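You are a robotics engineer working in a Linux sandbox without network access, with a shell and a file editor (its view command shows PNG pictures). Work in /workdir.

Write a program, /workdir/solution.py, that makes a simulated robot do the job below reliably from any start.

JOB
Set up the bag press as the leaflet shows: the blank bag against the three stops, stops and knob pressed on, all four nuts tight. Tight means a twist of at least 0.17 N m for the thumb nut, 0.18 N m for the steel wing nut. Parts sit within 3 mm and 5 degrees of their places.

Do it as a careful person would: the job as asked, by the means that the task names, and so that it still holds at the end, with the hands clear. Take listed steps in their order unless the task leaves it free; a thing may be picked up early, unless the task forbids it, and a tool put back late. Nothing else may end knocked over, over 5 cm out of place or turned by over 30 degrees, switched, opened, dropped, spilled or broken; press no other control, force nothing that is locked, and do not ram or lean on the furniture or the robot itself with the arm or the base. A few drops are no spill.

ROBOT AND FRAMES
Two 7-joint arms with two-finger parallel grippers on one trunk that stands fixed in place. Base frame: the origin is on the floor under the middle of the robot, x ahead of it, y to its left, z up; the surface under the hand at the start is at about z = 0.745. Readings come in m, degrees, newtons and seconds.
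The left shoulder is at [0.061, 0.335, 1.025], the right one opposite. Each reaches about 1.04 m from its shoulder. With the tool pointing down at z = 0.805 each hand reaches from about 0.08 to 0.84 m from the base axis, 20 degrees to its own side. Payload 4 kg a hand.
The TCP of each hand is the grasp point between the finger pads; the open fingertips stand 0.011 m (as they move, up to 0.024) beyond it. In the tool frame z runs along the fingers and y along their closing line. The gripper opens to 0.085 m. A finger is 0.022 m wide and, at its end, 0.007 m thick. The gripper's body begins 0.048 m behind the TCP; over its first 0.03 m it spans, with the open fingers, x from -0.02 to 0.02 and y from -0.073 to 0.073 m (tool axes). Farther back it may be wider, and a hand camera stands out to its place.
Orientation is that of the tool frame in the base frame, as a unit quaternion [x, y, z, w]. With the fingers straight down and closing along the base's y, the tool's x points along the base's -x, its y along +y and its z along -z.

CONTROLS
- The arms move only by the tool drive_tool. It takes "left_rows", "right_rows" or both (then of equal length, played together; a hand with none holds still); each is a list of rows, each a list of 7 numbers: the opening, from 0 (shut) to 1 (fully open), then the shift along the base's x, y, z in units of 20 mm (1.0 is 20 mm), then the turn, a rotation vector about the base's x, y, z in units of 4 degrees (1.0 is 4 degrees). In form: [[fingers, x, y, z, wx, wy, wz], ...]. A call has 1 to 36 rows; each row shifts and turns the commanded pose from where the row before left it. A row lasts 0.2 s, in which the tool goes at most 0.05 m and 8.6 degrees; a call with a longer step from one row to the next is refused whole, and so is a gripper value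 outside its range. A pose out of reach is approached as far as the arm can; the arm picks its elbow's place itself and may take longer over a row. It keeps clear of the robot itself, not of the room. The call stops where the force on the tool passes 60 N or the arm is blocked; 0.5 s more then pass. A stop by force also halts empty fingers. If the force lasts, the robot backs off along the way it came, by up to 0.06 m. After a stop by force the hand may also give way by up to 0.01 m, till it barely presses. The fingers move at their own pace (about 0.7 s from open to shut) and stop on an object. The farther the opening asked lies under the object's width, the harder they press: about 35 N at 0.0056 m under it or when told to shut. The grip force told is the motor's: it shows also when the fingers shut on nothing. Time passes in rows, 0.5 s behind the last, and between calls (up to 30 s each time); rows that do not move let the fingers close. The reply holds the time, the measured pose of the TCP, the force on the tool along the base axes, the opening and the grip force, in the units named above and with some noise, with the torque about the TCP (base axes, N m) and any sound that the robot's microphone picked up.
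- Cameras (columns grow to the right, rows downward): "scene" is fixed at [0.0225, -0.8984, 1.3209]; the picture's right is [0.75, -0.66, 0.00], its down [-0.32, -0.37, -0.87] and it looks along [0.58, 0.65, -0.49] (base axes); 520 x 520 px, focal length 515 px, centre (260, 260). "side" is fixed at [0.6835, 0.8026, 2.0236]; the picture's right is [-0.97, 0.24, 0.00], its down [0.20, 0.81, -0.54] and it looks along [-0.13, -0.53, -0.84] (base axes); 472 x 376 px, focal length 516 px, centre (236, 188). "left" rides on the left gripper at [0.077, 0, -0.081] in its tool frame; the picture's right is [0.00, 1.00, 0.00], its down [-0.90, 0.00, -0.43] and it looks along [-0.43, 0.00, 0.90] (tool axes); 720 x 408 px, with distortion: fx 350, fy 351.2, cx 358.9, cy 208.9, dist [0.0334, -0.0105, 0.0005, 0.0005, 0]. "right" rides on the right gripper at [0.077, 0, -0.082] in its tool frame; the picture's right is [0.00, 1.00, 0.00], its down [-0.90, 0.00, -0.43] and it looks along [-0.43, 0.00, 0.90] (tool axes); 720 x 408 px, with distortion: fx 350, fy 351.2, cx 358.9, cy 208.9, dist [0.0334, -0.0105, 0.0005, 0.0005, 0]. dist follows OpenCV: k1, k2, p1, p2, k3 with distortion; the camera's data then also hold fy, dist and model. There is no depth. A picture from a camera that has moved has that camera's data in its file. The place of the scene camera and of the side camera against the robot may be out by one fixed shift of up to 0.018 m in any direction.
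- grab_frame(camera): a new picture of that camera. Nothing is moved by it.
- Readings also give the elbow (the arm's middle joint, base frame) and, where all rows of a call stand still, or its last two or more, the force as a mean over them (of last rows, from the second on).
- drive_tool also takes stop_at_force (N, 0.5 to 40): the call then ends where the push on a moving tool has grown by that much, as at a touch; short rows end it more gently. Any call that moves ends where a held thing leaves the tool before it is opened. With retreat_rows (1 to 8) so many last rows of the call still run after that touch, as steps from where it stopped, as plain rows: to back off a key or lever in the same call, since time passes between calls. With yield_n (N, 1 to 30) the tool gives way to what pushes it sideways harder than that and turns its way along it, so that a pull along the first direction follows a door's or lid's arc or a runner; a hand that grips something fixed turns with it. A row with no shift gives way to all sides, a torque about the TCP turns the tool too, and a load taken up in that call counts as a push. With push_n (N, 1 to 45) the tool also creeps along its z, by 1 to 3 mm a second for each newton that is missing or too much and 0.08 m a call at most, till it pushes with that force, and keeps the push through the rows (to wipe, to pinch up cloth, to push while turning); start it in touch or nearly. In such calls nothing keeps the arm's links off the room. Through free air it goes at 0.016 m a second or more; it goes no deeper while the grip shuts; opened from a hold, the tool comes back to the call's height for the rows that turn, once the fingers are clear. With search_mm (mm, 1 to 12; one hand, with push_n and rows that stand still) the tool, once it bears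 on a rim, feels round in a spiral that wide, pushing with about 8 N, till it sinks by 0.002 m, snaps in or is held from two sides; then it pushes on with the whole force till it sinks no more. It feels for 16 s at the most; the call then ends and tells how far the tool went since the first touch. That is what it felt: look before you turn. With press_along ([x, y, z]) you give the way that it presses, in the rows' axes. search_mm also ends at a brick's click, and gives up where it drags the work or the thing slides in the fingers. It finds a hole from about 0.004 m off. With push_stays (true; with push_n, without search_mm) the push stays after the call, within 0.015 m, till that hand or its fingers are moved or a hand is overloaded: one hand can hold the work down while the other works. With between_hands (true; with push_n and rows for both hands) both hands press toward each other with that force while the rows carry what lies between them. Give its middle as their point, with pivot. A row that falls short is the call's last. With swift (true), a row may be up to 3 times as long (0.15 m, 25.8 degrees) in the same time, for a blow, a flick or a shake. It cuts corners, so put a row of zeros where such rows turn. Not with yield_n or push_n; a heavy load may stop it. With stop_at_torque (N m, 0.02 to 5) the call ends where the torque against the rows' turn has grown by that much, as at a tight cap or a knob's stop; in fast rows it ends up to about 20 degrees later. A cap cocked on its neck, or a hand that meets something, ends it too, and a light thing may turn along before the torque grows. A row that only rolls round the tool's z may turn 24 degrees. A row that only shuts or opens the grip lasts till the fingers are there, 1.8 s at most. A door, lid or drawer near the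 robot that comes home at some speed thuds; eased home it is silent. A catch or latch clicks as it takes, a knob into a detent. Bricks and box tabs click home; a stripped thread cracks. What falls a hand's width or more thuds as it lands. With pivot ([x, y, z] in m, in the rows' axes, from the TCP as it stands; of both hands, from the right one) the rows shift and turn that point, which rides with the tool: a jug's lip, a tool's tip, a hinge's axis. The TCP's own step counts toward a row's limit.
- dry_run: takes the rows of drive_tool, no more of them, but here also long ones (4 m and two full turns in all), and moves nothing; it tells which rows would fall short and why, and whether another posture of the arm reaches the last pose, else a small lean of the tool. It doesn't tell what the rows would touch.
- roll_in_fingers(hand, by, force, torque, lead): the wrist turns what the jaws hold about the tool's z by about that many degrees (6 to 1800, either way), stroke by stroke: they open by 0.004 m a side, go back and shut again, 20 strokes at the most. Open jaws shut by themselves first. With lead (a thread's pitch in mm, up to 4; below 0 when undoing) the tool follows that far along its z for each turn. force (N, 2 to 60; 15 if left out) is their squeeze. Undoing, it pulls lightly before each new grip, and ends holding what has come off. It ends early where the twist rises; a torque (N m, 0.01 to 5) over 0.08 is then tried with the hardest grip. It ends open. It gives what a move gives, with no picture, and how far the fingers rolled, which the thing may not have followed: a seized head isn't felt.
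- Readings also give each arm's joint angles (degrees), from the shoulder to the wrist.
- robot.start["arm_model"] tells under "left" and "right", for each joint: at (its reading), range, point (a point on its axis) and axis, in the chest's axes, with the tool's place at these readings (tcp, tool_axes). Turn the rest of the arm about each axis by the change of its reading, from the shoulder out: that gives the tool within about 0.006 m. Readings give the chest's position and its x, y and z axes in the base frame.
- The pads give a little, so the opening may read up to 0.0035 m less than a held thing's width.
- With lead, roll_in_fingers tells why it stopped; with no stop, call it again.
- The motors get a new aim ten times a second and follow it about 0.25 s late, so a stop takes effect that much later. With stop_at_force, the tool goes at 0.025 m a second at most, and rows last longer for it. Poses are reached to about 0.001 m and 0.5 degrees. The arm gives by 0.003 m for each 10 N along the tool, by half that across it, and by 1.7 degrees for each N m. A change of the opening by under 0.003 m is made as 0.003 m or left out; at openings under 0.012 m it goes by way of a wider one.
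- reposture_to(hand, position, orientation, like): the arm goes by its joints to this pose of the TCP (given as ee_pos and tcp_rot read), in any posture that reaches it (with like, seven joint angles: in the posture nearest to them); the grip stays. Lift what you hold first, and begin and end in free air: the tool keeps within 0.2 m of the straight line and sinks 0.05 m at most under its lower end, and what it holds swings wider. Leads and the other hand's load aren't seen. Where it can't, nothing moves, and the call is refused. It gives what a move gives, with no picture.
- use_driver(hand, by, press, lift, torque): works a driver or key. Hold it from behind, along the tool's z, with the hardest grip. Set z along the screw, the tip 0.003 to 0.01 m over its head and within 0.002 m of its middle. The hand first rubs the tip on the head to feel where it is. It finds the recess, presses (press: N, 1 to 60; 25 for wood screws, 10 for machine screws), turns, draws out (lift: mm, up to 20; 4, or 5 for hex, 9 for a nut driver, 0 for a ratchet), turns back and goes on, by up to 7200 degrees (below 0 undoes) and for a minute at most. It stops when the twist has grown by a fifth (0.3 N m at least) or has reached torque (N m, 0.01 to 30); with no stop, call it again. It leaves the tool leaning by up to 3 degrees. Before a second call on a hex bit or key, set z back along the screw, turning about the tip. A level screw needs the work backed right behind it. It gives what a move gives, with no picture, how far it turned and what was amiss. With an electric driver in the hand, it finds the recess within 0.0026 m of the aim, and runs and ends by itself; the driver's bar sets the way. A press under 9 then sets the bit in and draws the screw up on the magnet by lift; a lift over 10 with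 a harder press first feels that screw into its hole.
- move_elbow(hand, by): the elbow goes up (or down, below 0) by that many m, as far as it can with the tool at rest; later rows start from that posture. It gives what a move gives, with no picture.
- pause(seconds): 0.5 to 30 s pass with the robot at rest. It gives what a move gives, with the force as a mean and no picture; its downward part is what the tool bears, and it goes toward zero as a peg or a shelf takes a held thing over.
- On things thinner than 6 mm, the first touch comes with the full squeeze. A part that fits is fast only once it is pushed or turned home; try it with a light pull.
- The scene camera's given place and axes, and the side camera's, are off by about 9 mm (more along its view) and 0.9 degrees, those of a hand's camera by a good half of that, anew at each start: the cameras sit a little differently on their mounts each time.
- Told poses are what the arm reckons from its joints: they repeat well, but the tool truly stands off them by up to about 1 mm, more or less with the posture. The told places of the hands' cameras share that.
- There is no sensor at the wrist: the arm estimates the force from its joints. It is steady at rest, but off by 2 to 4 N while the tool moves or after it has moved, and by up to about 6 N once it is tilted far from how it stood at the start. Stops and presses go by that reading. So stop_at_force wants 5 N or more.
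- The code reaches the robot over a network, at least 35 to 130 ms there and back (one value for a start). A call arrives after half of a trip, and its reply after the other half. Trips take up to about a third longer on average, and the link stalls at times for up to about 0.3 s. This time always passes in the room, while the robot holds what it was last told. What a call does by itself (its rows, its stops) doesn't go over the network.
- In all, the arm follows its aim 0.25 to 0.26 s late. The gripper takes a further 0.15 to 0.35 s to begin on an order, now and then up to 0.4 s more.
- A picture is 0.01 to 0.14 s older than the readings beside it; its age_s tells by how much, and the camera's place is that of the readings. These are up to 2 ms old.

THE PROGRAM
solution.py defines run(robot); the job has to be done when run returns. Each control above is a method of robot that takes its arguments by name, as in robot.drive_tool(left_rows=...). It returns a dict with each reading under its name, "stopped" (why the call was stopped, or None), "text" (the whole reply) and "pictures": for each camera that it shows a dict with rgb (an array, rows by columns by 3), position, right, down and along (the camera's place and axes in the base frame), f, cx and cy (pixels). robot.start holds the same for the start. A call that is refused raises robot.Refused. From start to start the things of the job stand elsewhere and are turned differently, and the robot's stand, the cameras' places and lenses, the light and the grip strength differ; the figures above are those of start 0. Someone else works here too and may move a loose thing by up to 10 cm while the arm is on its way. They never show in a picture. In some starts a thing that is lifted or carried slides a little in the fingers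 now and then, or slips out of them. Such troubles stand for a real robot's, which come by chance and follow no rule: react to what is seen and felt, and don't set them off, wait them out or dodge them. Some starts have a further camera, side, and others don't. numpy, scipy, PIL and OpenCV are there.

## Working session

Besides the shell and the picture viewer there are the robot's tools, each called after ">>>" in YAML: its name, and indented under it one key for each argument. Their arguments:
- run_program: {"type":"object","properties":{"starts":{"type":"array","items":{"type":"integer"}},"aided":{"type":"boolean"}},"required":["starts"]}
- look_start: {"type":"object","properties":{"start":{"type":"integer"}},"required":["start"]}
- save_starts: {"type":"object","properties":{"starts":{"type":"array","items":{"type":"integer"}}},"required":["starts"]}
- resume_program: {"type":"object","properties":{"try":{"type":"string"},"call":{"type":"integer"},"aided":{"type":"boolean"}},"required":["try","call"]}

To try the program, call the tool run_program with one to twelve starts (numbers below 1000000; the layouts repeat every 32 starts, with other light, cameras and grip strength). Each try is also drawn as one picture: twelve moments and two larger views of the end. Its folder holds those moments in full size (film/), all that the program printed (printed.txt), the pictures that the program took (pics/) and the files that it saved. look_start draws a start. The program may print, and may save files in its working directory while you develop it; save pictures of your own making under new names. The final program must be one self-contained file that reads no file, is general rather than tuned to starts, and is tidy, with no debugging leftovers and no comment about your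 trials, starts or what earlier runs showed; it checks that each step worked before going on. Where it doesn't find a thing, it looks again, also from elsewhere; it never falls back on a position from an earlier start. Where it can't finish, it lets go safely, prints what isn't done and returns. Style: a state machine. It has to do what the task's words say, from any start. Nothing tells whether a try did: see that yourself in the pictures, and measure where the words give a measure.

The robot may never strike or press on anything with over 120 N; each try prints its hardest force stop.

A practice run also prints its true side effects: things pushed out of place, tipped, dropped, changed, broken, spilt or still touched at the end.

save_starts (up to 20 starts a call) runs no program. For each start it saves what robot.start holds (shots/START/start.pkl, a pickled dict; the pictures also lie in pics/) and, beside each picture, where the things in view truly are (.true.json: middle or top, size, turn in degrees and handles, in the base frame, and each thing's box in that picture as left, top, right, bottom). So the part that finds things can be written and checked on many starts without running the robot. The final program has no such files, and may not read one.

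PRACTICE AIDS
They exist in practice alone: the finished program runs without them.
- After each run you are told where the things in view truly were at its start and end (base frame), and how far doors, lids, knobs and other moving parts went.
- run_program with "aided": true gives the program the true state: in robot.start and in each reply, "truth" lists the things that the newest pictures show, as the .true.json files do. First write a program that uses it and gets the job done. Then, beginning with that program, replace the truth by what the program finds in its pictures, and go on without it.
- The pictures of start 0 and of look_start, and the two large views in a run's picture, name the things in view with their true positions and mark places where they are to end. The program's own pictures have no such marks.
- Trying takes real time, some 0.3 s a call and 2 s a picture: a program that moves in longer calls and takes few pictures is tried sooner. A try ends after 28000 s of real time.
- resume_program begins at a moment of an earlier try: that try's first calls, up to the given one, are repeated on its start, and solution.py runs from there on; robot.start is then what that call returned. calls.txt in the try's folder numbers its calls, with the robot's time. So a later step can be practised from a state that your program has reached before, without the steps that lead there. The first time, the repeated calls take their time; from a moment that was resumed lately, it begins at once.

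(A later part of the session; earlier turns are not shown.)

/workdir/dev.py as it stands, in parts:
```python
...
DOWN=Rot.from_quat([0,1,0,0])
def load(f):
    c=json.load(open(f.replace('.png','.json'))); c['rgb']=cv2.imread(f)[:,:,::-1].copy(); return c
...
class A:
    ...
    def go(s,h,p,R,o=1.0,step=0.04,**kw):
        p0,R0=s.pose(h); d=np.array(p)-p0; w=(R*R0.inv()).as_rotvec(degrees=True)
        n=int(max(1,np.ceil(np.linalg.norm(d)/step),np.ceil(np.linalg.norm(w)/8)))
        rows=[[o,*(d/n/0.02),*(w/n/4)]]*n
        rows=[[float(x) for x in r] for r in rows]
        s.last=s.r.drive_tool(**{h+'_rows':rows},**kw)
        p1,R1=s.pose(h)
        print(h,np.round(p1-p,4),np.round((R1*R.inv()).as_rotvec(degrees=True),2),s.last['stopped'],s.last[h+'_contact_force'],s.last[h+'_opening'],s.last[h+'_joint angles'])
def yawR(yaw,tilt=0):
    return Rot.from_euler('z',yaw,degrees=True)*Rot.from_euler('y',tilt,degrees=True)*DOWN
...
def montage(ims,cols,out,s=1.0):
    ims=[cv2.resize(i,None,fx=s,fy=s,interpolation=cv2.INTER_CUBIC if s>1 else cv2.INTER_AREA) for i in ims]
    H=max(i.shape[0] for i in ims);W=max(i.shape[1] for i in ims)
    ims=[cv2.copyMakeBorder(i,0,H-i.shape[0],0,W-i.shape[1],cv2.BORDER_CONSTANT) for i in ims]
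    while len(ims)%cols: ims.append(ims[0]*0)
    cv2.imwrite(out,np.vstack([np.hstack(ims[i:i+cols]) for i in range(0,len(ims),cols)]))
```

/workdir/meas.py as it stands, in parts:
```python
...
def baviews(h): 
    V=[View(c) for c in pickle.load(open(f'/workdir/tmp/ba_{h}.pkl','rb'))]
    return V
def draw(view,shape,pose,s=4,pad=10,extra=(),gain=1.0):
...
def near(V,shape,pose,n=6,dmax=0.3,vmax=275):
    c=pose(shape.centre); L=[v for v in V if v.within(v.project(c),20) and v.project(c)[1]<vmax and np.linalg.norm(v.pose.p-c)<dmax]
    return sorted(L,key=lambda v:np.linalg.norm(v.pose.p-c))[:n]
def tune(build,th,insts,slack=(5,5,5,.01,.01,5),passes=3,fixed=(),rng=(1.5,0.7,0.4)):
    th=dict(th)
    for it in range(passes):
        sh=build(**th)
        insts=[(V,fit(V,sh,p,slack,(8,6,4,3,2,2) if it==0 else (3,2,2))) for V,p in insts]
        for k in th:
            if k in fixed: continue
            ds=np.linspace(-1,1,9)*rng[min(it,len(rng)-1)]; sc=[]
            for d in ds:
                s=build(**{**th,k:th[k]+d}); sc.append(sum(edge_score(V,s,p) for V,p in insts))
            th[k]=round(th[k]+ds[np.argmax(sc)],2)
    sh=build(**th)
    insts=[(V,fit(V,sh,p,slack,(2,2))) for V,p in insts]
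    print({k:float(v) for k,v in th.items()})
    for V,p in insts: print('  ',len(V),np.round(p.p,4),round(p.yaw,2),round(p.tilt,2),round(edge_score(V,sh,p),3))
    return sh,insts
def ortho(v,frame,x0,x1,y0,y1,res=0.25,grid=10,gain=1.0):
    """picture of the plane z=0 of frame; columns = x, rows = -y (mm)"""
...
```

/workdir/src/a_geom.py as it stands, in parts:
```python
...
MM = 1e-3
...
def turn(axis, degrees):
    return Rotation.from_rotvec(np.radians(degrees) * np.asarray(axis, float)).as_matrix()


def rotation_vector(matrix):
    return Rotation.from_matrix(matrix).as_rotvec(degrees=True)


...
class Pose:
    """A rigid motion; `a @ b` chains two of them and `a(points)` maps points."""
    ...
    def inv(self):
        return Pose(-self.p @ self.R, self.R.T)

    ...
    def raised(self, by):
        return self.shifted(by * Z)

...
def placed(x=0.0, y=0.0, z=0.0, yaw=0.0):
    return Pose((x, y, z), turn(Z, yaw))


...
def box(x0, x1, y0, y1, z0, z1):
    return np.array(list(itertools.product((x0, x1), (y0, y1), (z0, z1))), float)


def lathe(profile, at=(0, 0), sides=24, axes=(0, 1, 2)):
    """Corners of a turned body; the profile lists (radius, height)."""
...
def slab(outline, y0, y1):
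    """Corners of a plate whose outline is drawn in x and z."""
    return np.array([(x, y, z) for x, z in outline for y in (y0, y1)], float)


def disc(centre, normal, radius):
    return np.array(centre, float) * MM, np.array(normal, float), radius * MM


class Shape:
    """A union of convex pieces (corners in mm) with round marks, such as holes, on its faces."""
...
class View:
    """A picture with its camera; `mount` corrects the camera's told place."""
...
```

View /workdir/tmp/a.png

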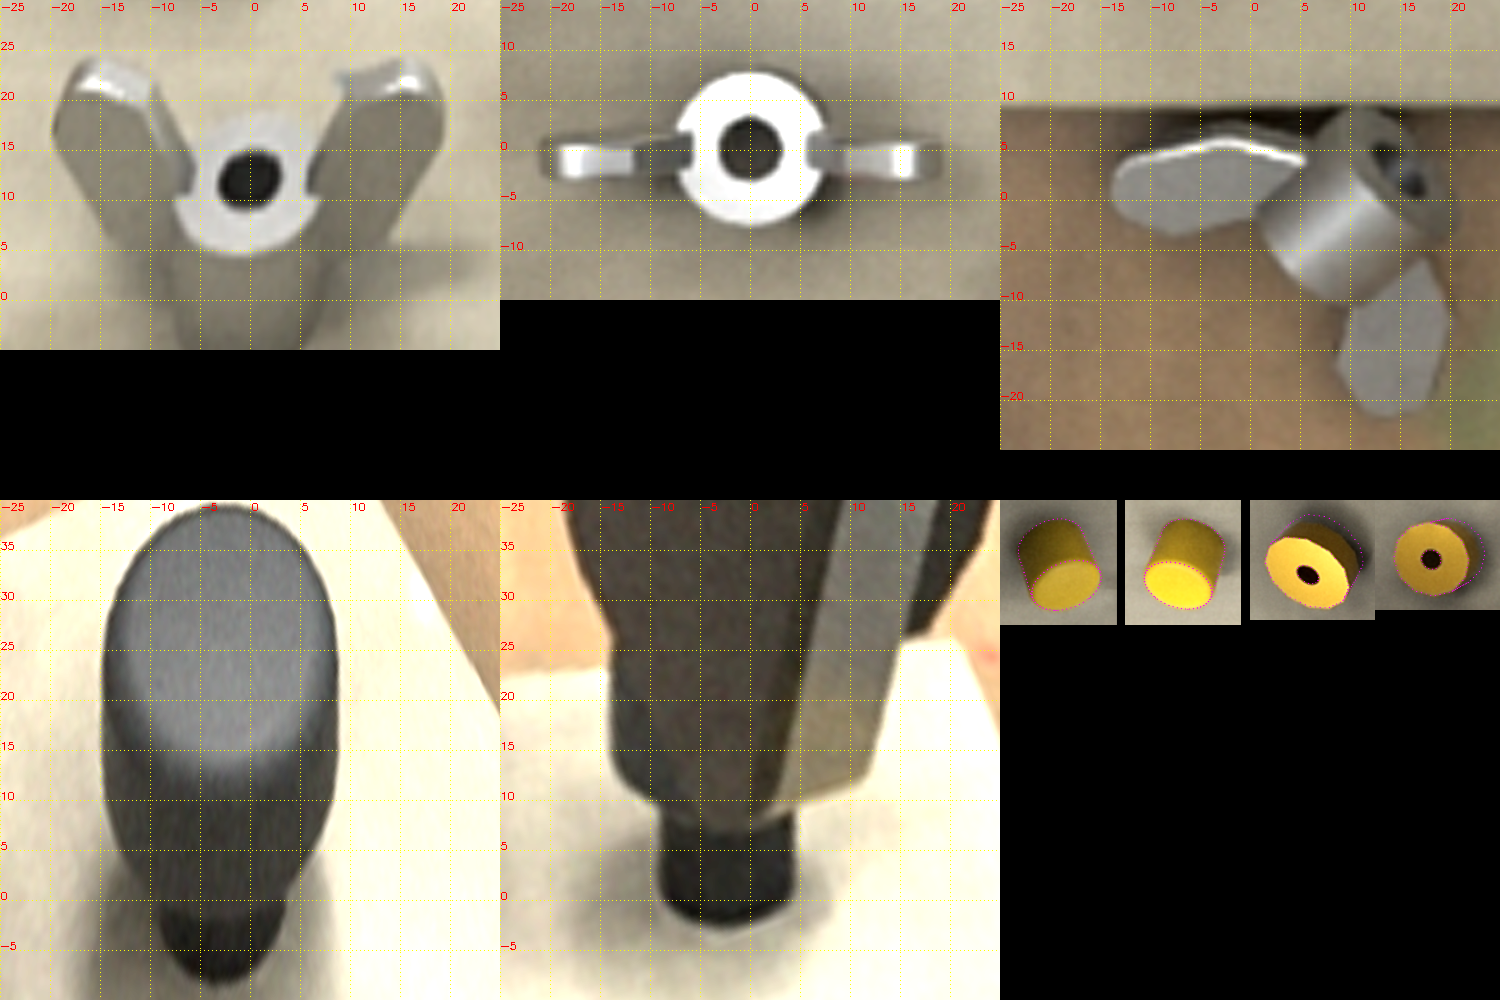

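```bash
cd /workdir; cat > tmp/g5.py <<'E'
from meas import *
V=baviews('right'); L=baviews('left'); out=[]
for v in V+L: v.size=np.array([720,280])
def do(V,build,th,poses,dmax=0.3,n=4,**k):
    sh=build(**th); sh,I=tune(build,th,[(near(V,sh,p,8,dmax),p) for p in poses],**k)
    for v in I[0][0][:n]: out.append(draw(v,sh,I[0][1],330,gain=1.2))
    return I
z=0.7528
def nut(r,h,q,c,k): return Shape([lathe([(r,c),(r,h)],sides=12),lathe([(k,0),(k,c)])],[disc((0,0,h),Z,q)])
do(V,nut,dict(r=12,h=16,q=3,c=5,k=7),[placed(0.517,-0.245,z,-90),placed(0.517,-0.303,z,-90)],slack=(5,5,.01,.01,.01,10),rng=(3,1,.4),n=2)
def knob(r,h,c,k,e,f): return Shape([lathe([(r-f,c),(r,c+f),(r,h-e),(r-0.3*e,h-0.3*e),(r-e,h)]),lathe([(k,0),(k,c)])])
do(V,knob,dict(r=12,h=26,c=11,k=7,e=3,f=2),[placed(0.443,-0.459,z)],slack=(5,5,.01,.01,.01,.01),rng=(3,2,1,.4),passes=4,n=2)
def wing(r,h,t,a,b,c,d,e,f,g,i,j,k):
    o=[(6,a),(b,c),(d,e),(f,g),(i,j),(k,h)]
    return Shape([lathe([(r,0),(r,h)]),slab(o,-t,t),slab([(-x,z) for x,z in o],-t,t)],[disc((0,0,h),Z,3),disc((0,0,0),-Z,3)],step=1)
I=do(V,wing,dict(r=7.5,h=12,t=1.8,a=3,b=15,c=8,d=19.5,e=17,f=16.5,g=21.5,i=10,j=20,k=5.5),[placed(0.5167,-0.3684,z,-90)],slack=(5,5,.01,.01,.01,5),rng=(2,1,.4))
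def bar(w,a,b,h,t,ax,ay,az,ar,e,eh,sx,sy,sh): return Shape([box(-w,w,0,b,0,h),box(-w,w,a,0,0,t),box(-w,-w+e,a,0,t,eh),box(w-e,w,a,0,t,eh),lathe([(ar,-ax),(ar,ax)],(ay,az),axes=(1,2,0)),*[lathe([(2.9,h),(2.9,sh-2),(2,sh)],(x,sy)) for x in(-sx,sx)]],step=2.5)
zl=0.7548
B=placed(0.688,0.282,zl,-90)
ims=[ortho(L[10],B.raised(0.015),40,140,-30,30,0.2,5),ortho(L[11],Pose(B.p+(0.010,0,0),B.R@turn(X,90)),40,140,-10,50,0.2,5),ortho(L[0],Pose((0.754,0.29,0.815),turn(Z,-90)@turn(X,90)),-160,160,-70,70,0.6,20)]
ims+=[ortho(L[0],placed(0.523,0.371,zl+0.02,98),-110,110,-105,105,0.6,20)]
montage(out,4,'tmp/b.png'); a=cv2.imread('tmp/b.png'); montage(ims,2,'tmp/b.png'); montage([a,cv2.imread('tmp/b.png')],1,'tmp/a.png')
E
time ./py tmp/g5.py
```

```text
{'r': 12.0, 'h': 16.25, 'q': 3.1, 'c': 5.25, 'k': 5.25}
   8 [ 0.5165 -0.2454  0.7528] -90.51 0.0 0.864
   8 [ 0.5166 -0.3033  0.7528] -90.09 0.0 0.876
{'r': 12.0, 'h': 25.85, 'c': 12.0, 'k': 7.0, 'e': 2.25, 'f': 2.0}
   2 [ 0.4436 -0.4607  0.7528] 0.0 0.0 0.755
{'r': 7.5, 'h': 12.25, 't': 1.7, 'a': 3.9, 'b': 14.5, 'c': 8.65, 'd': 19.75, 'e': 18.15, 'f': 17.15, 'g': 23.2, 'i': 10.0, 'j': 21.0, 'k': 5.75}
   8 [ 0.5166 -0.3685  0.7528] -90.18 0.0 0.697
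real	0m13.954s
user	0m13.669s
sys	0m0.288s
```

View /workdir/tmp/a.png

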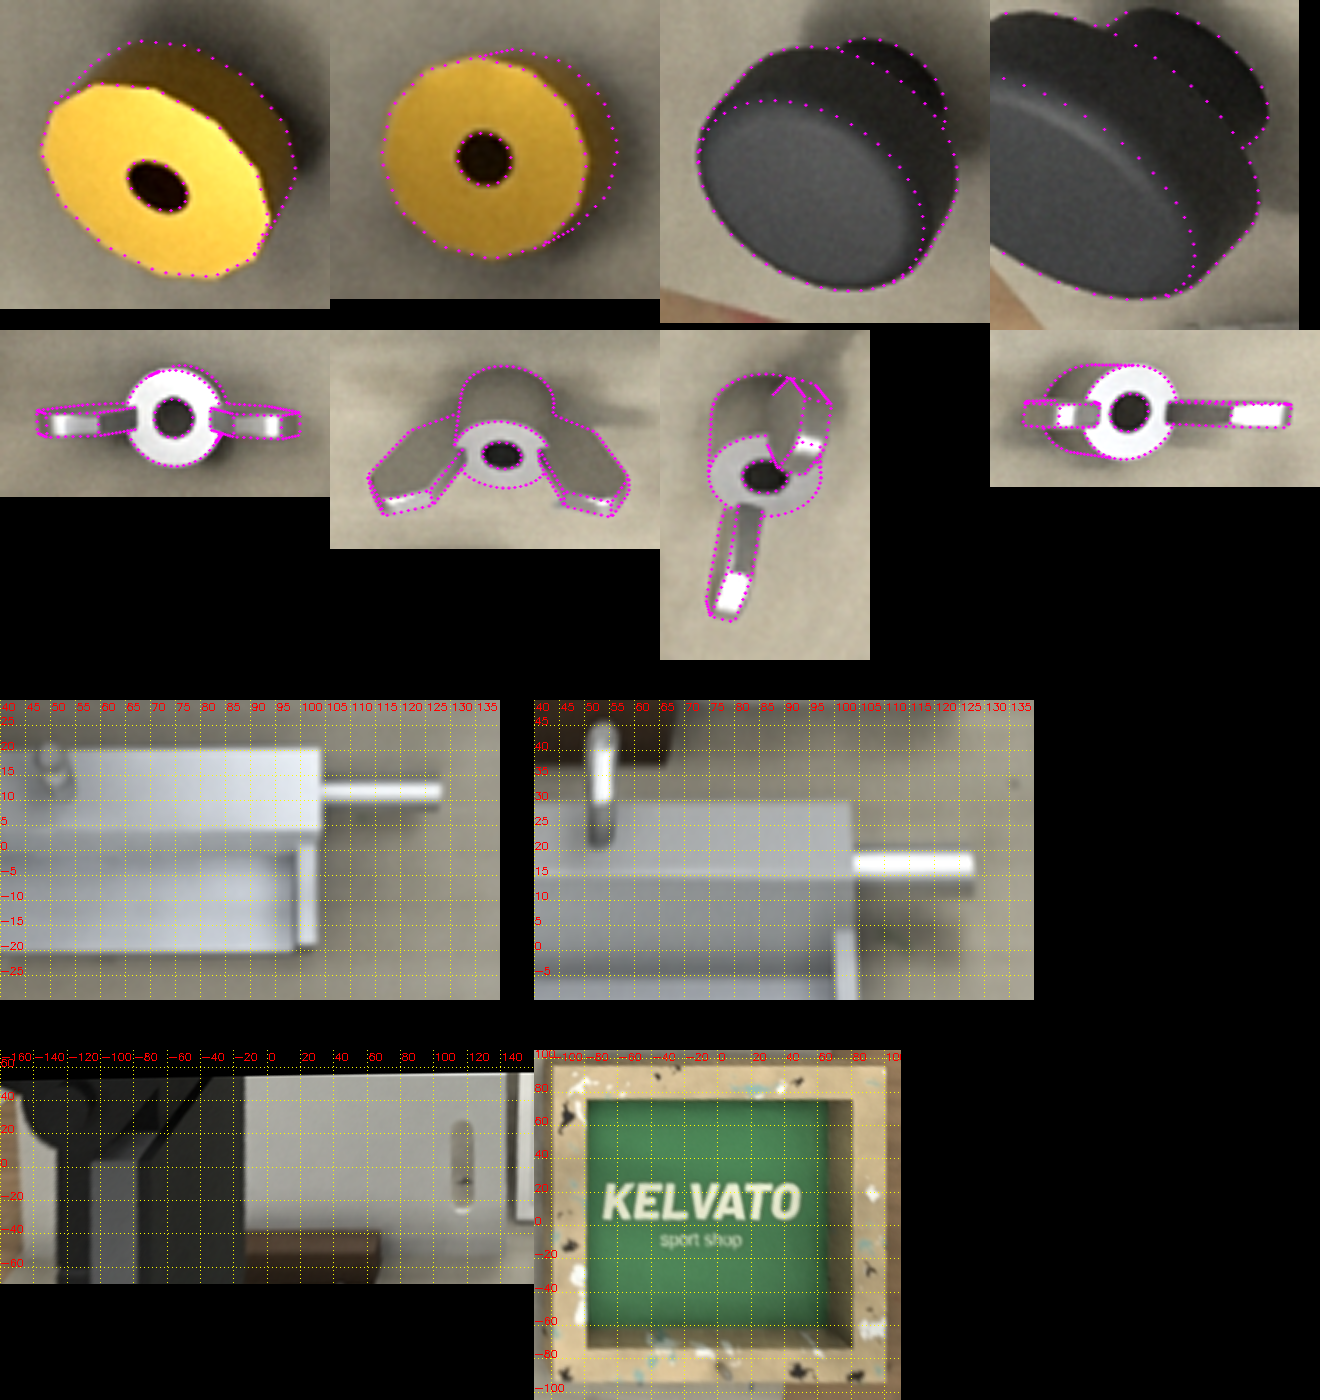

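```bash
cd /workdir
cat > tmp/g6.py <<'E'
from meas import *
import pickle
ms=[]
for s in range(32):
    d=pickle.load(open(f'shots/{s}/start.pkl','rb'))
    for h in('left','right'):
        m=Pose(d[h+'_ee_pos'],Rotation.from_quat(d[h+'_tcp_rot']).as_matrix()).inv@View(d['pictures'][h]).told
        ms.append(np.r_[m.p*1e3,rotation_vector(m.R)])
ms=np.array(ms); np.set_printoptions(precision=3,suppress=True); print(ms.mean(0),ms.std(0))
M=Pose(ms.mean(0)[:3]*MM,Rotation.from_rotvec(ms.mean(0)[3:],degrees=True).as_matrix()); print(M.R)
V=baviews('right'); L=baviews('left'); out=[]
for v in V+L: v.size=np.array([720,280])
def do(V,build,th,poses,dmax=0.3,n=4,sz=500,**k):
    sh=build(**th); sh,I=tune(build,th,[(near(V,sh,p,8,dmax),p) for p in poses],**k)
    for v in I[0][0][:n]: out.append(draw(v,sh,I[0][1],sz,gain=1.2))
    return I
def bar(w,a,b,h,t,ax,ay,az,ar,e,eh,sx,sy,sh): return Shape([box(-w,w,0,b,0,h),box(-w,w,a,0,0,t),box(-w,-w+e,a,0,t,eh),box(w-e,w,a,0,t,eh),lathe([(ar,-ax),(ar,ax)],(ay,az),axes=(1,2,0)),*[lathe([(2.9,h),(2.9,sh-2),(2,sh)],(x,sy)) for x in(-sx,sx)]],step=2.5)
zl=0.7548
do(L,bar,dict(w=105,a=-20,b=16,h=20,t=2,ax=129,ay=8,az=13,ar=3,e=4,eh=13,sx=54,sy=8,sh=44),[placed(0.690,0.282,zl,-90)],dmax=0.33,slack=(3,3,.01,.01,.01,2),rng=(3,1.5,.7,.4),passes=4,n=3)
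def slot(w,d,h,a,b): return Shape([box(-w,w,-d,-b,0,h),box(-w,w,b,d,0,h),box(-w,-a,-b,b,0,h),box(a,w,-b,b,0,h)],step=2.5)
P=placed(0.595,-0.0302,0.7708,-90)
I=do(V,slot,dict(w=63,d=11,h=16,a=57,b=5),[P@placed(0,-0.137)],slack=(3,3,.01,.01,.01,2),rng=(3,1.5,.7,.4),passes=4,n=1); print(P.inv(I[0][1].p))
I=do(V,slot,dict(w=63,d=11,h=16,a=57,b=5),[placed(0.747,-0.34,0.7528,-90)],slack=(3,3,.01,.01,.01,2),rng=(3,1.5,.7,.4),passes=4,n=0)
for v in V+L: v.size=np.array([720,408])
v=V[10]; tool=v.told@M.inv
out.append(ortho(v,tool@Pose((0,0.0426,0),np.array([Z,X,Y]).T),-45,25,-25,25,0.14,5,2.5))
out.append(ortho(v,tool@Pose((0.011,0,0),np.array([Y,Z,X]).T),20,80,-45,25,0.14,5,2.5))
montage(out,3,'tmp/a.png')
E
time ./py tmp/g6.py
```

```text
[ 76.939   0.043 -81.203 -19.991 -19.99   88.378] [0.881 0.534 0.83  0.069 0.066 0.062]
[[ 0.    -0.903 -0.43 ]
 [ 1.    -0.     0.   ]
 [-0.    -0.43   0.903]]Traceback (most recent call last):
  File "/workdir/tmp/g6.py", line 19, in <module>
    do(L,bar,dict(w=105,a=-20,b=16,h=20,t=2,ax=129,ay=8,az=13,ar=3,e=4,eh=13,sx=54,sy=8,sh=44),[placed(0.690,0.282,zl,-90)],dmax=0.33,slack=(3,3,.01,.01,.01,2),rng=(3,1.5,.7,.4),passes=4,n=3)
    ~~^^^^^^^^^^^^^^^^^^^^^^^^^^^^^^^^^^^^^^^^^^^^^^^^^^^^^^^^^^^^^^^^^^^^^^^^^^^^^^^^^^^^^^^^^^^^^^^^^^^^^^^^^^^^^^^^^^^^^^^^^^^^^^^^^^^^^^^^^^^^^^^^^^^^^^^^^^^^^^^^^^^^^^^^^^^^^^^^^^^^^^^^^
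  File "/workdir/tmp/g6.py", line 14, in do
    sh=build(**th); sh,I=tune(build,th,[(near(V,sh,p,8,dmax),p) for p in poses],**k)
                         ~~~~^^^^^^^^^^^^^^^^^^^^^^^^^^^^^^^^^^^^^^^^^^^^^^^^^^^^^^^
  File "/workdir/meas.py", line 28, in tune
    s=build(**{**th,k:th[k]+d}); sc.append(sum(edge_score(V,s,p) for V,p in insts))
  File "/workdir/tmp/g6.py", line 17, in bar
    def bar(w,a,b,h,t,ax,ay,az,ar,e,eh,sx,sy,sh): return Shape([box(-w,w,0,b,0,h),box(-w,w,a,0,0,t),box(-w,-w+e,a,0,t,eh),box(w-e,w,a,0,t,eh),lathe([(ar,-ax),(ar,ax)],(ay,az),axes=(1,2,0)),*[lathe([(2.9,h),(2.9,sh-2),(2,sh)],(x,sy)) for x in(-sx,sx)]],step=2.5)
                                                         ~~~~~^^^^^^^^^^^^^^^^^^^^^^^^^^^^^^^^^^^^^^^^^^^^^^^^^^^^^^^^^^^^^^^^^^^^^^^^^^^^^^^^^^^^^^^^^^^^^^^^^^^^^^^^^^^^^^^^^^^^^^^^^^^^^^^^^^^^^^^^^^^^^^^^^^^^^^^^^^^^^^^^^^^^^^^^^^^^^^^^^^^^^^^^^^^^^^^^^^^^^^^
  File "/workdir/src/a_geom.py", line 114, in __init__
    hulls = [ConvexHull(p) for p in self.pieces]
             ~~~~~~~~~~^^^
  File "scipy/spatial/_qhull.pyx", line 2492, in scipy.spatial._qhull.ConvexHull.__init__
  File "scipy/spatial/_qhull.pyx", line 356, in scipy.spatial._qhull._Qhull.__init__
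scipy.spatial._qhull.QhullError: QH6154 Qhull precision error: Initial simplex is flat (facet 1 is coplanar with the interior point)

While executing:  | qhull i Qt
Options selected for Qhull 2020.2.r 2020/08/31:
  run-id 2136306917  incidence  Qtriangulate  _pre-merge  _zero-centrum
  _max-width 0.26  Error-roundoff 1.3e-16  _one-merge 9.1e-16
  _near-inside 4.6e-15  Visible-distance 2.6e-16  U-max-coplanar 2.6e-16
  Width-outside 5.2e-16  _wide-facet 1.6e-15  _maxoutside 1e-15

precision problems (corrected unless 'Q0' or an error)
      3 degenerate hyperplanes recomputed with gaussian elimination
      3 nearly singular or axis-parallel hyperplanes
      3 zero divisors during back substitute
      3 zero divisors during gaussian elimination

The input to qhull appears to be less than 3 dimensional, or a
computation has overflowed.

Qhull could not construct a clearly convex simplex from points:
- p2(v4): -0.13 0.0088 0.013
- p1(v3): -0.13 0.0088 0.013
- p24(v2):  0.13 0.0088 0.013
- p0(v1): -0.13 0.0088 0.013

The center point is coplanar with a facet, or a vertex is coplanar
with a neighboring facet.  The maximum round off error for
computing distances is 1.3e-16.  The center point, facets and distances
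to the center point are as follows:

center point  -0.0645  0.00875    0.013

facet p1 p24 p0 distance=    0
facet p2 p24 p0 distance=    0
facet p2 p1 p0 distance= -0.037
facet p2 p1 p24 distance=    0

These points either have a maximum or minimum x-coordinate, or
they maximize the determinant for k coordinates.  Trial points
are first selected from points that maximize a coordinate.

The min and max coordinates for each dimension are:
  0:    -0.129     0.129  difference= 0.258
  1:   0.00875   0.00875  difference=    0
  2:     0.013     0.013  difference=    0

If the input should be full dimensional, you have several options that
may determine an initial simplex:
  - use 'QJ'  to joggle the input and make it full dimensional
  - use 'QbB' to scale the points to the unit cube
  - use 'QR0' to randomly rotate the input for different maximum points
  - use 'Qs'  to search all points for the initial simplex
  - use 'En'  to specify a maximum roundoff error less than 1.3e-16.
  - trace execution with 'T3' to see the determinant for each point.

If the input is lower dimensional:
  - use 'QJ' to joggle the input and make it full dimensional
  - use 'Qbk:0Bk:0' to delete coordinate k from the input.  You should
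    pick the coordinate with the least range.  The hull will have the
    correct topology.
  - determine the flat containing the points, rotate the points
    into a coordinate plane, and delete the other coordinates.
  - add one or more points to make the input full dimensional.


real	0m9.160s
user	0m8.688s
sys	0m0.417s
```

View /workdir/tmp/a.png

```text
The path /workdir/tmp/a.png does not exist. Please provide a valid path.
```

```bash
cd /workdir; sed -i 's/            ds=np.linspace(-1,1,9)\*rng\[min(it,len(rng)-1)\]; sc=\[\]/            ds=np.linspace(-1,1,9)*min(rng[min(it,len(rng)-1)],max(0.4*abs(th[k]),0.3)); sc=[]/' meas.py
sed -i 's/^v=V\[10\]; tool=v.told@M.inv/d=pickle.load(open("shots\/0\/start.pkl","rb")); M=Pose(d["right_ee_pos"],Rotation.from_quat(d["right_tcp_rot"]).as_matrix()).inv@View(d["pictures"]["right"]).told; v=V[10]; tool=View(load(sorted(__import__("glob").glob("runs\/005_start0\/pics\/*right.png"))[10])).told@M.inv/' tmp/g6.py;  ./py tmp/g6.py 2>&1 | tail -12
```

```text
[ 76.939   0.043 -81.203 -19.991 -19.99   88.378] [0.881 0.534 0.83  0.069 0.066 0.062]
[[ 0.    -0.903 -0.43 ]
 [ 1.    -0.     0.   ]
 [-0.    -0.43   0.903]]
{'w': 105.2, 'a': -20.0, 'b': 16.4, 'h': 22.33, 't': 2.7, 'ax': 129.36, 'ay': 9.02, 'az': 13.65, 'ar': 3.0, 'e': 3.98, 'eh': 11.5, 'sx': 55.19, 'sy': 8.2, 'sh': 43.8}
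   6 [0.69  0.284 0.755] -89.86 0.0 0.711
{'w': 63.0, 'd': 10.92, 'h': 18.18, 'a': 54.58, 'b': 4.4}
   7 [ 0.457 -0.029  0.771] -89.93 0.01 0.783
[-0.001 -0.138  0.   ]
{'w': 63.92, 'd': 11.28, 'h': 16.93, 'a': 57.82, 'b': 4.28}
   4 [ 0.747 -0.341  0.753] -89.8 0.0 0.8
```

View /workdir/tmp/a.png

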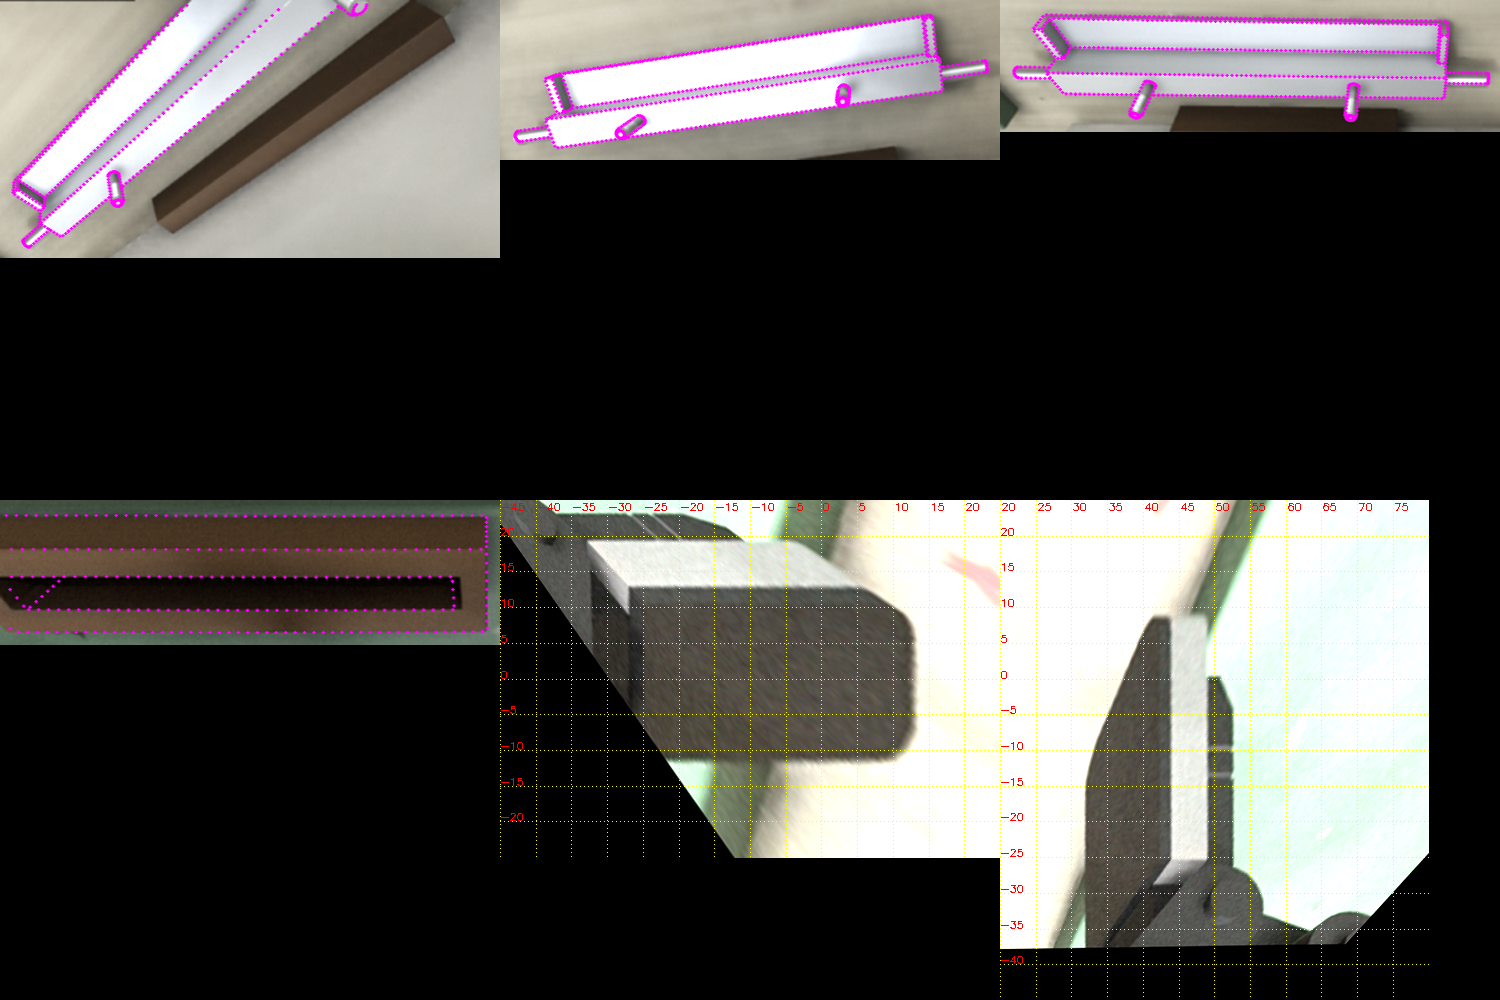

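```bash
cd /workdir
cat > solution.py <<'E'
import sys,time; sys.path.insert(0,'/workdir')
from dev import *
np.set_printoptions(precision=2,suppress=True,linewidth=160)
def run(robot):
    a=A(robot); h='right'
    aim=np.array(robot.start['right_ee_pos'])
    def d(v,o=1,n=1,still=0,**k):
        nonlocal aim
        r=robot.drive_tool(right_rows=[[o,*[float(x)/n/20 for x in v],0,0,0]]*n+[[o,0,0,0,0,0,0]]*still,**k); aim=aim+np.array(v)*1e-3; a.last=r
        print(v,'err',(np.array(r['right_ee_pos'])-aim)*1e3,r['right_tcp_rot'],r['right_contact_force'],r['right_ft_torque'],r['right_opening'],r['t'],r['stopped'])
        return r
    d([100,180,-150],n=8); d([0,0,0]); d([0,0,0],still=3)
    for v in ([.3,0,0],[.3,0,0],[.3,0,0],[-.3,0,0],[-.3,0,0],[-.6,0,0],[0,.5,0],[0,.5,0],[0,-.5,0],[0,-.5,0],[0,0,-10],[0,0,-10],[0,0,10]): d(v)
    for o in (1,0.8,0.6,0.45,0.3,0.2,0.1,0):
        d([0,0,0],o=o); robot.grab_frame(camera='right')
    r=d([0,0,-110],o=0,n=6,stop_at_force=6); print(r['right_ee_pos'],r['text'][:300])
    d([0,0,0],o=0,still=2); d([0,0,5],o=0);  d([0,0,100],o=0,n=4)
    for rows in ([[1,10,10,0,0,0,0],[1,5,5,0,0,0,0]],[[1,0,0,0,0,0,-50],[1,0,0,0,0,0,-50]],[[1,0,0,0,0,0,-30],[1,1,1,1,0,0,0]]):
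        print(robot.dry_run(right_rows=rows))
    a.go('right',[0.5,-0.15,0.9],DOWN)
    for p,R in (([0.5,0.14,0.93],Rot.from_euler('x',-65,degrees=True)*yawR(90)),):
        a.go('left',[0.45,0.2,1.0],yawR(90)); a.go('left',p,R)
    robot.grab_frame(camera='left')
    a.go('right',[0.5,-0.15,0.9],yawR(-90)); robot.grab_frame(camera='left')
    a.go('right',[0.5,-0.15,0.9],yawR(-90),0.3); robot.grab_frame(camera='left')
    print(a.last['text'])
E
```

```text
(no output)
```

>>> run_program:
  starts: [0]

```text
start 0: the program ran to its end; ended at 43 s after 47 calls; force stops 0; side effects: none; picture: runs/006_start0/film.png
truly, at the start (base frame, m): screen rest middle [0.611, -0.254, 0.765], turned 60.0 degrees; screen rest middle [0.49, -0.466, 0.765], turned -176.0 degrees; hinge block middle [0.827, -0.33, 0.764], turned 106.0 degrees; hinge block middle [0.693, -0.301, 0.764], turned 83.0 degrees; hinge bar middle [0.688, 0.282, 0.776], turned -90.0 degrees; hinge keeper middle [0.814, -0.412, 0.758], turned 20.0 degrees; hinge keeper middle [0.66, -0.431, 0.758], turned -90.0 degrees; flat paper bag middle [0.754, 0.29, 0.815], turned -90.0 degrees; small printing screen middle [0.523, 0.371, 0.768], turned 98.0 degrees; clamp jaw middle [0.579, -0.382, 0.759], turned -90.0 degrees; clamp jaw middle [0.579, -0.444, 0.759], turned -90.0 degrees; small squeegee middle [0.729, -0.536, 0.759], turned -147.0 degrees; register stop middle [0.417, -0.273, 0.763], turned -64.0 degrees; register stop middle [0.42, -0.334, 0.763], turned 60.0 degrees; register stop middle [0.5, -0.412, 0.763], turned -141.0 degrees; thumb nut middle [0.517, -0.245, 0.762], turned -90.0 degrees
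truly, at the end (base frame, m): screen rest middle [0.611, -0.254, 0.765], turned 60.0 degrees; screen rest middle [0.49, -0.466, 0.765], turned -176.0 degrees; hinge block middle [0.827, -0.33, 0.764], turned 106.0 degrees; hinge block middle [0.693, -0.301, 0.764], turned 83.0 degrees; hinge bar middle [0.688, 0.282, 0.776], turned -90.0 degrees; hinge keeper middle [0.814, -0.412, 0.758], turned 20.0 degrees; hinge keeper middle [0.66, -0.431, 0.758], turned -90.0 degrees; flat paper bag middle [0.754, 0.29, 0.815], turned -90.0 degrees; small printing screen middle [0.523, 0.371, 0.768], turned 98.0 degrees; clamp jaw middle [0.579, -0.382, 0.759], turned -90.0 degrees; clamp jaw middle [0.579, -0.444, 0.759], turned -90.0 degrees; small squeegee middle [0.729, -0.536, 0.759], turned -147.0 degrees; register stop middle [0.417, -0.273, 0.763], turned -64.0 degrees; register stop middle [0.42, -0.334, 0.763], turned 60.0 degrees; register stop middle [0.5, -0.412, 0.763], turned -141.0 degrees; thumb nut middle [0.517, -0.245, 0.762], turned -90.0 degrees
[0.14, 0.06, -0.01] 0.0 29.9 None
[0, 0, 5] err [ 0.  -0.4 16.9] [0.0, 1.0, 0.0, 0.001] [1.1, -0.7, -1.2] [0.06, 0.02, -0.25] 0.0 30.7 None
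[0, 0, 100] err [ 0.3 -0.4 17. ] [0.0, 1.0, 0.0, 0.0] [0.7, -1.4, -2.3] [0.22, 0.13, -0.14] 0.0 32.1 None
{'stopped': None, 'text': 'right hand would fall short: row 1, 2 (row 1: joint 4 at its end (1 is at the shoulder); short by 0.118 m and 0.0 degrees; no clear posture reaches the last pose from here)', 'right hand would fall short': 'row 1, 2 (row 1: joint 4 at its end (1 is at the shoulder); short by 0.118 m and 0.0 degrees; no clear posture reaches the last pose from here)', 'pictures': {}}
{'stopped': None, 'text': 'right hand would fall short: row 2 (row 2: joint 6, 7 at its end (1 is at the shoulder); short by 0.001 m and 22.0 degrees; another posture of the arm reaches the last pose)', 'right hand would fall short': 'row 2 (row 2: joint 6, 7 at its end (1 is at the shoulder); short by 0.001 m and 22.0 degrees; another posture of the arm reaches the last pose)', 'pictures': {}}
{'stopped': None, 'text': 'every row is in reach', 'every row is in reach': '', 'pictures': {}}
right [-0.  0. -0.] [ 0.34 -0.11  0.11] None [-0.5, -0.5, 0.9] 0.0852 [-14.1, 48.5, -66.2, 92.3, 46.5, 70.5, 118.7]
left [-0.  0. -0.] [0.08 0.24 0.  ] None [-0.1, -1.0, 0.0] 0.0852 [8.7, 17.4, -12.7, 95.1, 4.1, 68.1, 67.6]
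left [-0. -0.  0.] [-0.11 -0.21  0.13] None [0.8, 1.1, -2.0] 0.0852 [-32.4, 48.4, -31.9, 105.5, -52.0, 56.1, 137.7]
right [ 0.  0. -0.] [-0.08  0.24 -0.4 ] None [0.1, -0.8, -1.6] 0.0852 [-4.5, 38.6, -43.7, 92.0, 29.2, 61.7, 42.4]
right [ 0.  0. -0.] [-0.08  0.24  0.49] None [1.3, -1.6, -2.1] 0.0252 [-4.7, 38.7, -44.0, 92.0, 29.4, 61.8, 43.2]
t: 43.3
left_ee_pos: [0.4993, 0.1395, 0.9305]
left_tcp_rot: [-0.597, 0.597, -0.381, -0.378]
left_contact_force: [0.5, 1.0, -1.5]
left_ft_torque: [-0.3, -0.05, -0.01]
left_opening: 0.0852
left_gripper_force: 0.0
left_joint angles: [-32.4, 48.3, -31.8, 105.5, -52.0, 56.1, 137.7]
left_elbow: [0.3201, 0.5031, 1.3071]
right_ee_pos: [0.5002, -0.1498, 0.8996]
right_tcp_rot: [0.704, 0.71, -0.002, -0.001]
right_contact_force: [1.3, -1.6, -2.1]
right_ft_torque: [0.31, 0.19, -0.09]
right_opening: 0.0252
right_gripper_force: 0.0
right_joint angles: [-4.7, 38.7, -44.0, 92.0, 29.4, 61.8, 43.2]
right_elbow: [0.318, -0.3579, 1.356]
right joints allow a turn about the tool's z of: [300.0, -160.0]
chest position: [-0.0001, -0.0001, 1.0249]
chest axes: [[1.0, 0.0, 0.0], [0.0, 1.0, 0.0], [0.0, 0.0, 1.0]]
```

```bash
cd /workdir; head -36 $(ls -d runs/* | tail -1)/printed.txt | cut -c1-700
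```

```text
[100, 180, -150] err [-0.1  0.6 -0.4] [0.0, 1.0, -0.001, 0.0] [1.2, -1.3, 0.1] [0.16, 0.02, -0.05] 0.0852 2.3 None
[0, 0, 0] err [-0.1  0.3 -0.2] [0.0, 1.0, 0.0, 0.001] [1.1, -1.4, 0.0] [0.17, 0.01, -0.06] 0.0852 3.1 None
[0, 0, 0] err [-0.1  0.3 -0.3] [0.0, 1.0, 0.0, 0.0] [1.1, -1.6, -0.1] [0.18, 0.02, -0.05] 0.0852 4.5 None
[0.3, 0, 0] err [-0.4  0.3 -0.3] [0.0, 1.0, 0.0, 0.0] [1.0, -1.3, -0.1] [0.12, -0.01, -0.05] 0.0852 5.2 None
[0.3, 0, 0] err [ 0.4 -0.1 -0.7] [0.0, 1.0, 0.001, 0.0] [0.8, -1.9, -1.0] [0.26, 0.04, -0.07] 0.0852 6.0 None
[0.3, 0, 0] err [ 0.2  0.  -0.4] [0.0, 1.0, 0.0, 0.001] [0.8, -2.0, -1.1] [0.28, 0.03, -0.06] 0.0852 6.8 None
[-0.3, 0, 0] err [ 0.5  0.  -0.3] [0.0, 1.0, 0.0, 0.001] [0.8, -2.1, -1.0] [0.28, 0.02, -0.07] 0.0852 7.5 None
[-0.3, 0, 0] err [ 0.8  0.  -0.4] [0.0, 1.0, 0.0, 0.001] [0.9, -2.0, -1.1] [0.29, 0.03, -0.06] 0.0852 8.3 None
[-0.6, 0, 0] err [ 0.1  0.2 -0.2] [0.0, 1.0, 0.0, 0.001] [-0.4, -0.7, -2.0] [0.09, -0.17, -0.12] 0.0852 9.1 None
[0, 0.5, 0] err [ 0.1 -0.2 -0.3] [0.0, 1.0, 0.0, 0.0] [-0.8, -0.5, -2.0] [0.05, -0.19, -0.09] 0.0852 9.8 None
[0, 0.5, 0] err [ 0.6 -0.2 -0.2] [0.0, 1.0, 0.0, 0.0] [1.1, -1.6, -0.5] [0.23, 0.04, -0.08] 0.0852 10.6 None
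[0, -0.5, 0] err [ 0.6  0.2 -0.2] [0.0, 1.0, 0.0, 0.0] [1.1, -1.7, -0.6] [0.25, 0.01, -0.07] 0.0852 11.4 None
[0, -0.5, 0] err [ 0.1 -0.2 -0.1] [0.0, 1.0, 0.0, 0.0] [-0.5, -1.0, -0.6] [0.24, -0.18, -0.14] 0.0852 12.2 None
[0, 0, -10] err [ 0.1  0.3 -0.7] [-0.001, 1.0, 0.0, 0.0] [-0.7, -0.2, -0.4] [0.06, -0.15, 0.0] 0.0852 12.9 None
[0, 0, -10] err [ 0.2 -0.3 -0.7] [0.0, 1.0, 0.0, 0.001] [0.0, -0.7, -1.5] [0.22, -0.04, -0.05] 0.0852 13.7 None
[0, 0, 10] err [-0.4 -0.1  0. ] [0.0, 1.0, 0.001, 0.0] [-0.5, -1.2, -2.0] [0.17, -0.09, -0.15] 0.0852 14.5 None
[0, 0, 0] err [-0.4  0.  -0.1] [0.0, 1.0, 0.0, 0.0] [-0.4, -1.1, -2.0] [0.17, -0.08, -0.15] 0.0852 15.2 None
[0, 0, 0] err [-0.4  0.  -0.1] [0.0, 1.0, 0.0, 0.0] [-0.5, -1.2, -2.1] [0.16, -0.08, -0.15] 0.0684 16.5 None
[0, 0, 0] err [-0.4  0.  -0.1] [0.0, 1.0, 0.0, 0.0] [-0.5, -1.1, -2.1] [0.15, -0.1, -0.18] 0.0512 17.7 None
[0, 0, 0] err [-0.4  0.  -0.1] [0.0, 1.0, 0.0, 0.0] [-0.6, -1.2, -2.0] [0.18, -0.1, -0.16] 0.0384 19.0 None
[0, 0, 0] err [-0.4  0.  -0.1] [0.0, 1.0, 0.0, 0.0] [-0.4, -1.2, -2.0] [0.18, -0.08, -0.16] 0.0252 20.2 None
[0, 0, 0] err [-0.4  0.  -0.1] [0.0, 1.0, 0.0, 0.0] [-0.3, -1.2, -2.0] [0.18, -0.05, -0.17] 0.0172 21.5 None
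[0, 0, 0] err [-0.4  0.  -0.1] [0.0, 1.0, 0.0, 0.0] [-0.6, -1.3, -2.0] [0.2, -0.11, -0.17] 0.0084 22.7 None
[0, 0, 0] err [-0.4  0.  -0.1] [0.0, 1.0, 0.0, 0.0] [-0.5, -1.1, -2.0] [0.15, -0.08, -0.16] 0.0 24.0 None
[0, 0, -110] err [ 0.  -0.5 17. ] [0.0, 1.0, 0.0, 0.0] [0.6, -1.2, 0.6] [0.14, 0.09, -0.02] 0.0 28.8 stopped in row 6 (right hand): the force on the tool changed by as much as was asked; the commanded pose now lies on the row's line, as far along as the tool got
[0.5657, -0.1002, 0.7958] t: 28.8
left_ee_pos: [0.4447, 0.1182, 1.0585]
left_tcp_rot: [-0.001, 1.0, 0.001, 0.0]
left_contact_force: [0.5, 0.3, 0.7]
left_ft_torque: [-0.05, 0.07, 0.14]
left_opening: 0.0852
left_gripper_force: 0.0
left_joint angles: [7.1, 21.0, -31.7, 81.6, 11.1, 80.5, 141.0]
left_elbow: [0.2069, 0.3177, 1.419
[0, 0, 0] err [ 0.2 -0.3 17. ] [0.0, 1.0, 0.0, 0.0] [1.1, -0.8, -0.5] [0.14, 0.06, -0.01] 0.0 29.9 None
[0, 0, 5] err [ 0.  -0.4 16.9] [0.0, 1.0, 0.0, 0.001] [1.1, -0.7, -1.2] [0.06, 0.02, -0.25] 0.0 30.7 None
```

```bash
cd /workdir
cat > tmp/g7.py <<'E'
from meas import *
import glob
def MT(h): 
    d=pickle.load(open("shots/0/start.pkl","rb")); return Pose(d[h+"_ee_pos"],Rotation.from_quat(d[h+"_tcp_rot"]).as_matrix()).inv@View(d["pictures"][h]).told
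mount={'right':Pose(np.array([3.72,5.12,3.27])*MM,Rotation.from_rotvec([-0.187,0.062,-0.02],degrees=True).as_matrix()),'left':Pose(np.array([-1.78,-3.22,-7.37])*MM,Rotation.from_rotvec([-0.426,0.35,-0.42],degrees=True).as_matrix())}
if __name__=='__main__':
  fs=sorted(glob.glob('runs/006_start0/pics/*left.png'))[1:]
  D=Rotation.from_quat([0,1,0,0]).as_matrix()
  ims=[]
  for f,yaw,R in ((fs[0],0,np.array([X,-Z,Y]).T),(fs[2],-90,np.array([Y,-Z,-X]).T)):
    v=View(load(f),mount['left']); ims.append(ortho(v,Pose((0.5,-0.15,0.9),turn(Z,yaw)@D)@Pose(R=R),-130,130,-40,240,0.4,20,1.8))
  montage(ims,2,'tmp/a.png')
  fs=sorted(glob.glob('runs/006_start0/pics/*right.png'))[1:]
  def fingers(w,t,a,b,c,g): 
    o=[(-w,a),(w,a),(w,b-c),(w-0.3*c,b-0.3*c),(w-c,b),(c-w,b),(0.3*c-w,b-0.3*c),(-w,b-c)]
    return Shape([slab(o,g,g+t),slab(o,-g-t,-g)])
  for f,o in zip(fs,(85.2,68.4,51.2,38.4,25.2,17.2,8.4)):
    v=View(load(f),mount['right']); T=v.told@MT('right').inv
    tip=24-13*(o/85)**2.5
    sh,I=tune(fingers,dict(w=11,t=6,a=tip-37.5,b=tip,c=5,g=o/2),[([v],T)],slack=(2,2,.01,.01,.01,.01),rng=(2,1,.5,.3),passes=4); print(o,(T.inv@I[0][1]).p*1e3)
E
./py tmp/g7.py 2>&1 | grep -v '^  '
```

```text
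{'w': 11.38, 't': 5.82, 'a': -25.73, 'b': 11.73, 'c': 6.12, 'g': 42.48}
85.2 [ 1.15372880e+00 -2.23780606e-01  5.67980290e-04]
{'w': 12.31, 't': 4.92, 'a': -22.05, 'b': 18.02, 'c': 8.19, 'g': 34.28}
68.4 [ 1.41230619e+00 -1.41894565e-01  1.27012392e-03]
{'w': 11.18, 't': 6.2, 'a': -16.31, 'b': 20.88, 'c': 5.73, 'g': 25.28}
51.2 [ 1.62380466 -0.21938913 -0.00164386]
{'w': 11.18, 't': 6.25, 'a': -14.33, 'b': 22.99, 'c': 5.75, 'g': 18.95}
38.4 [ 1.44111422e+00 -2.37560590e-01 -6.23899407e-04]
{'w': 11.04, 't': 6.4, 'a': -12.32, 'b': 23.63, 'c': 5.25, 'g': 12.48}
25.2 [ 1.55000781e+00 -2.28354656e-01 -2.31539706e-04]
{'w': 11.31, 't': 6.32, 'a': -12.86, 'b': 23.79, 'c': 5.62, 'g': 8.52}
17.2 [ 1.57838972e+00 -2.21271175e-01  3.90398697e-04]
{'w': 10.88, 't': 6.5, 'a': -13.16, 'b': 24.0, 'c': 5.0, 'g': 4.2}
8.4 [ 1.54939548e+00 -2.32848504e-01 -4.04618427e-04]
```

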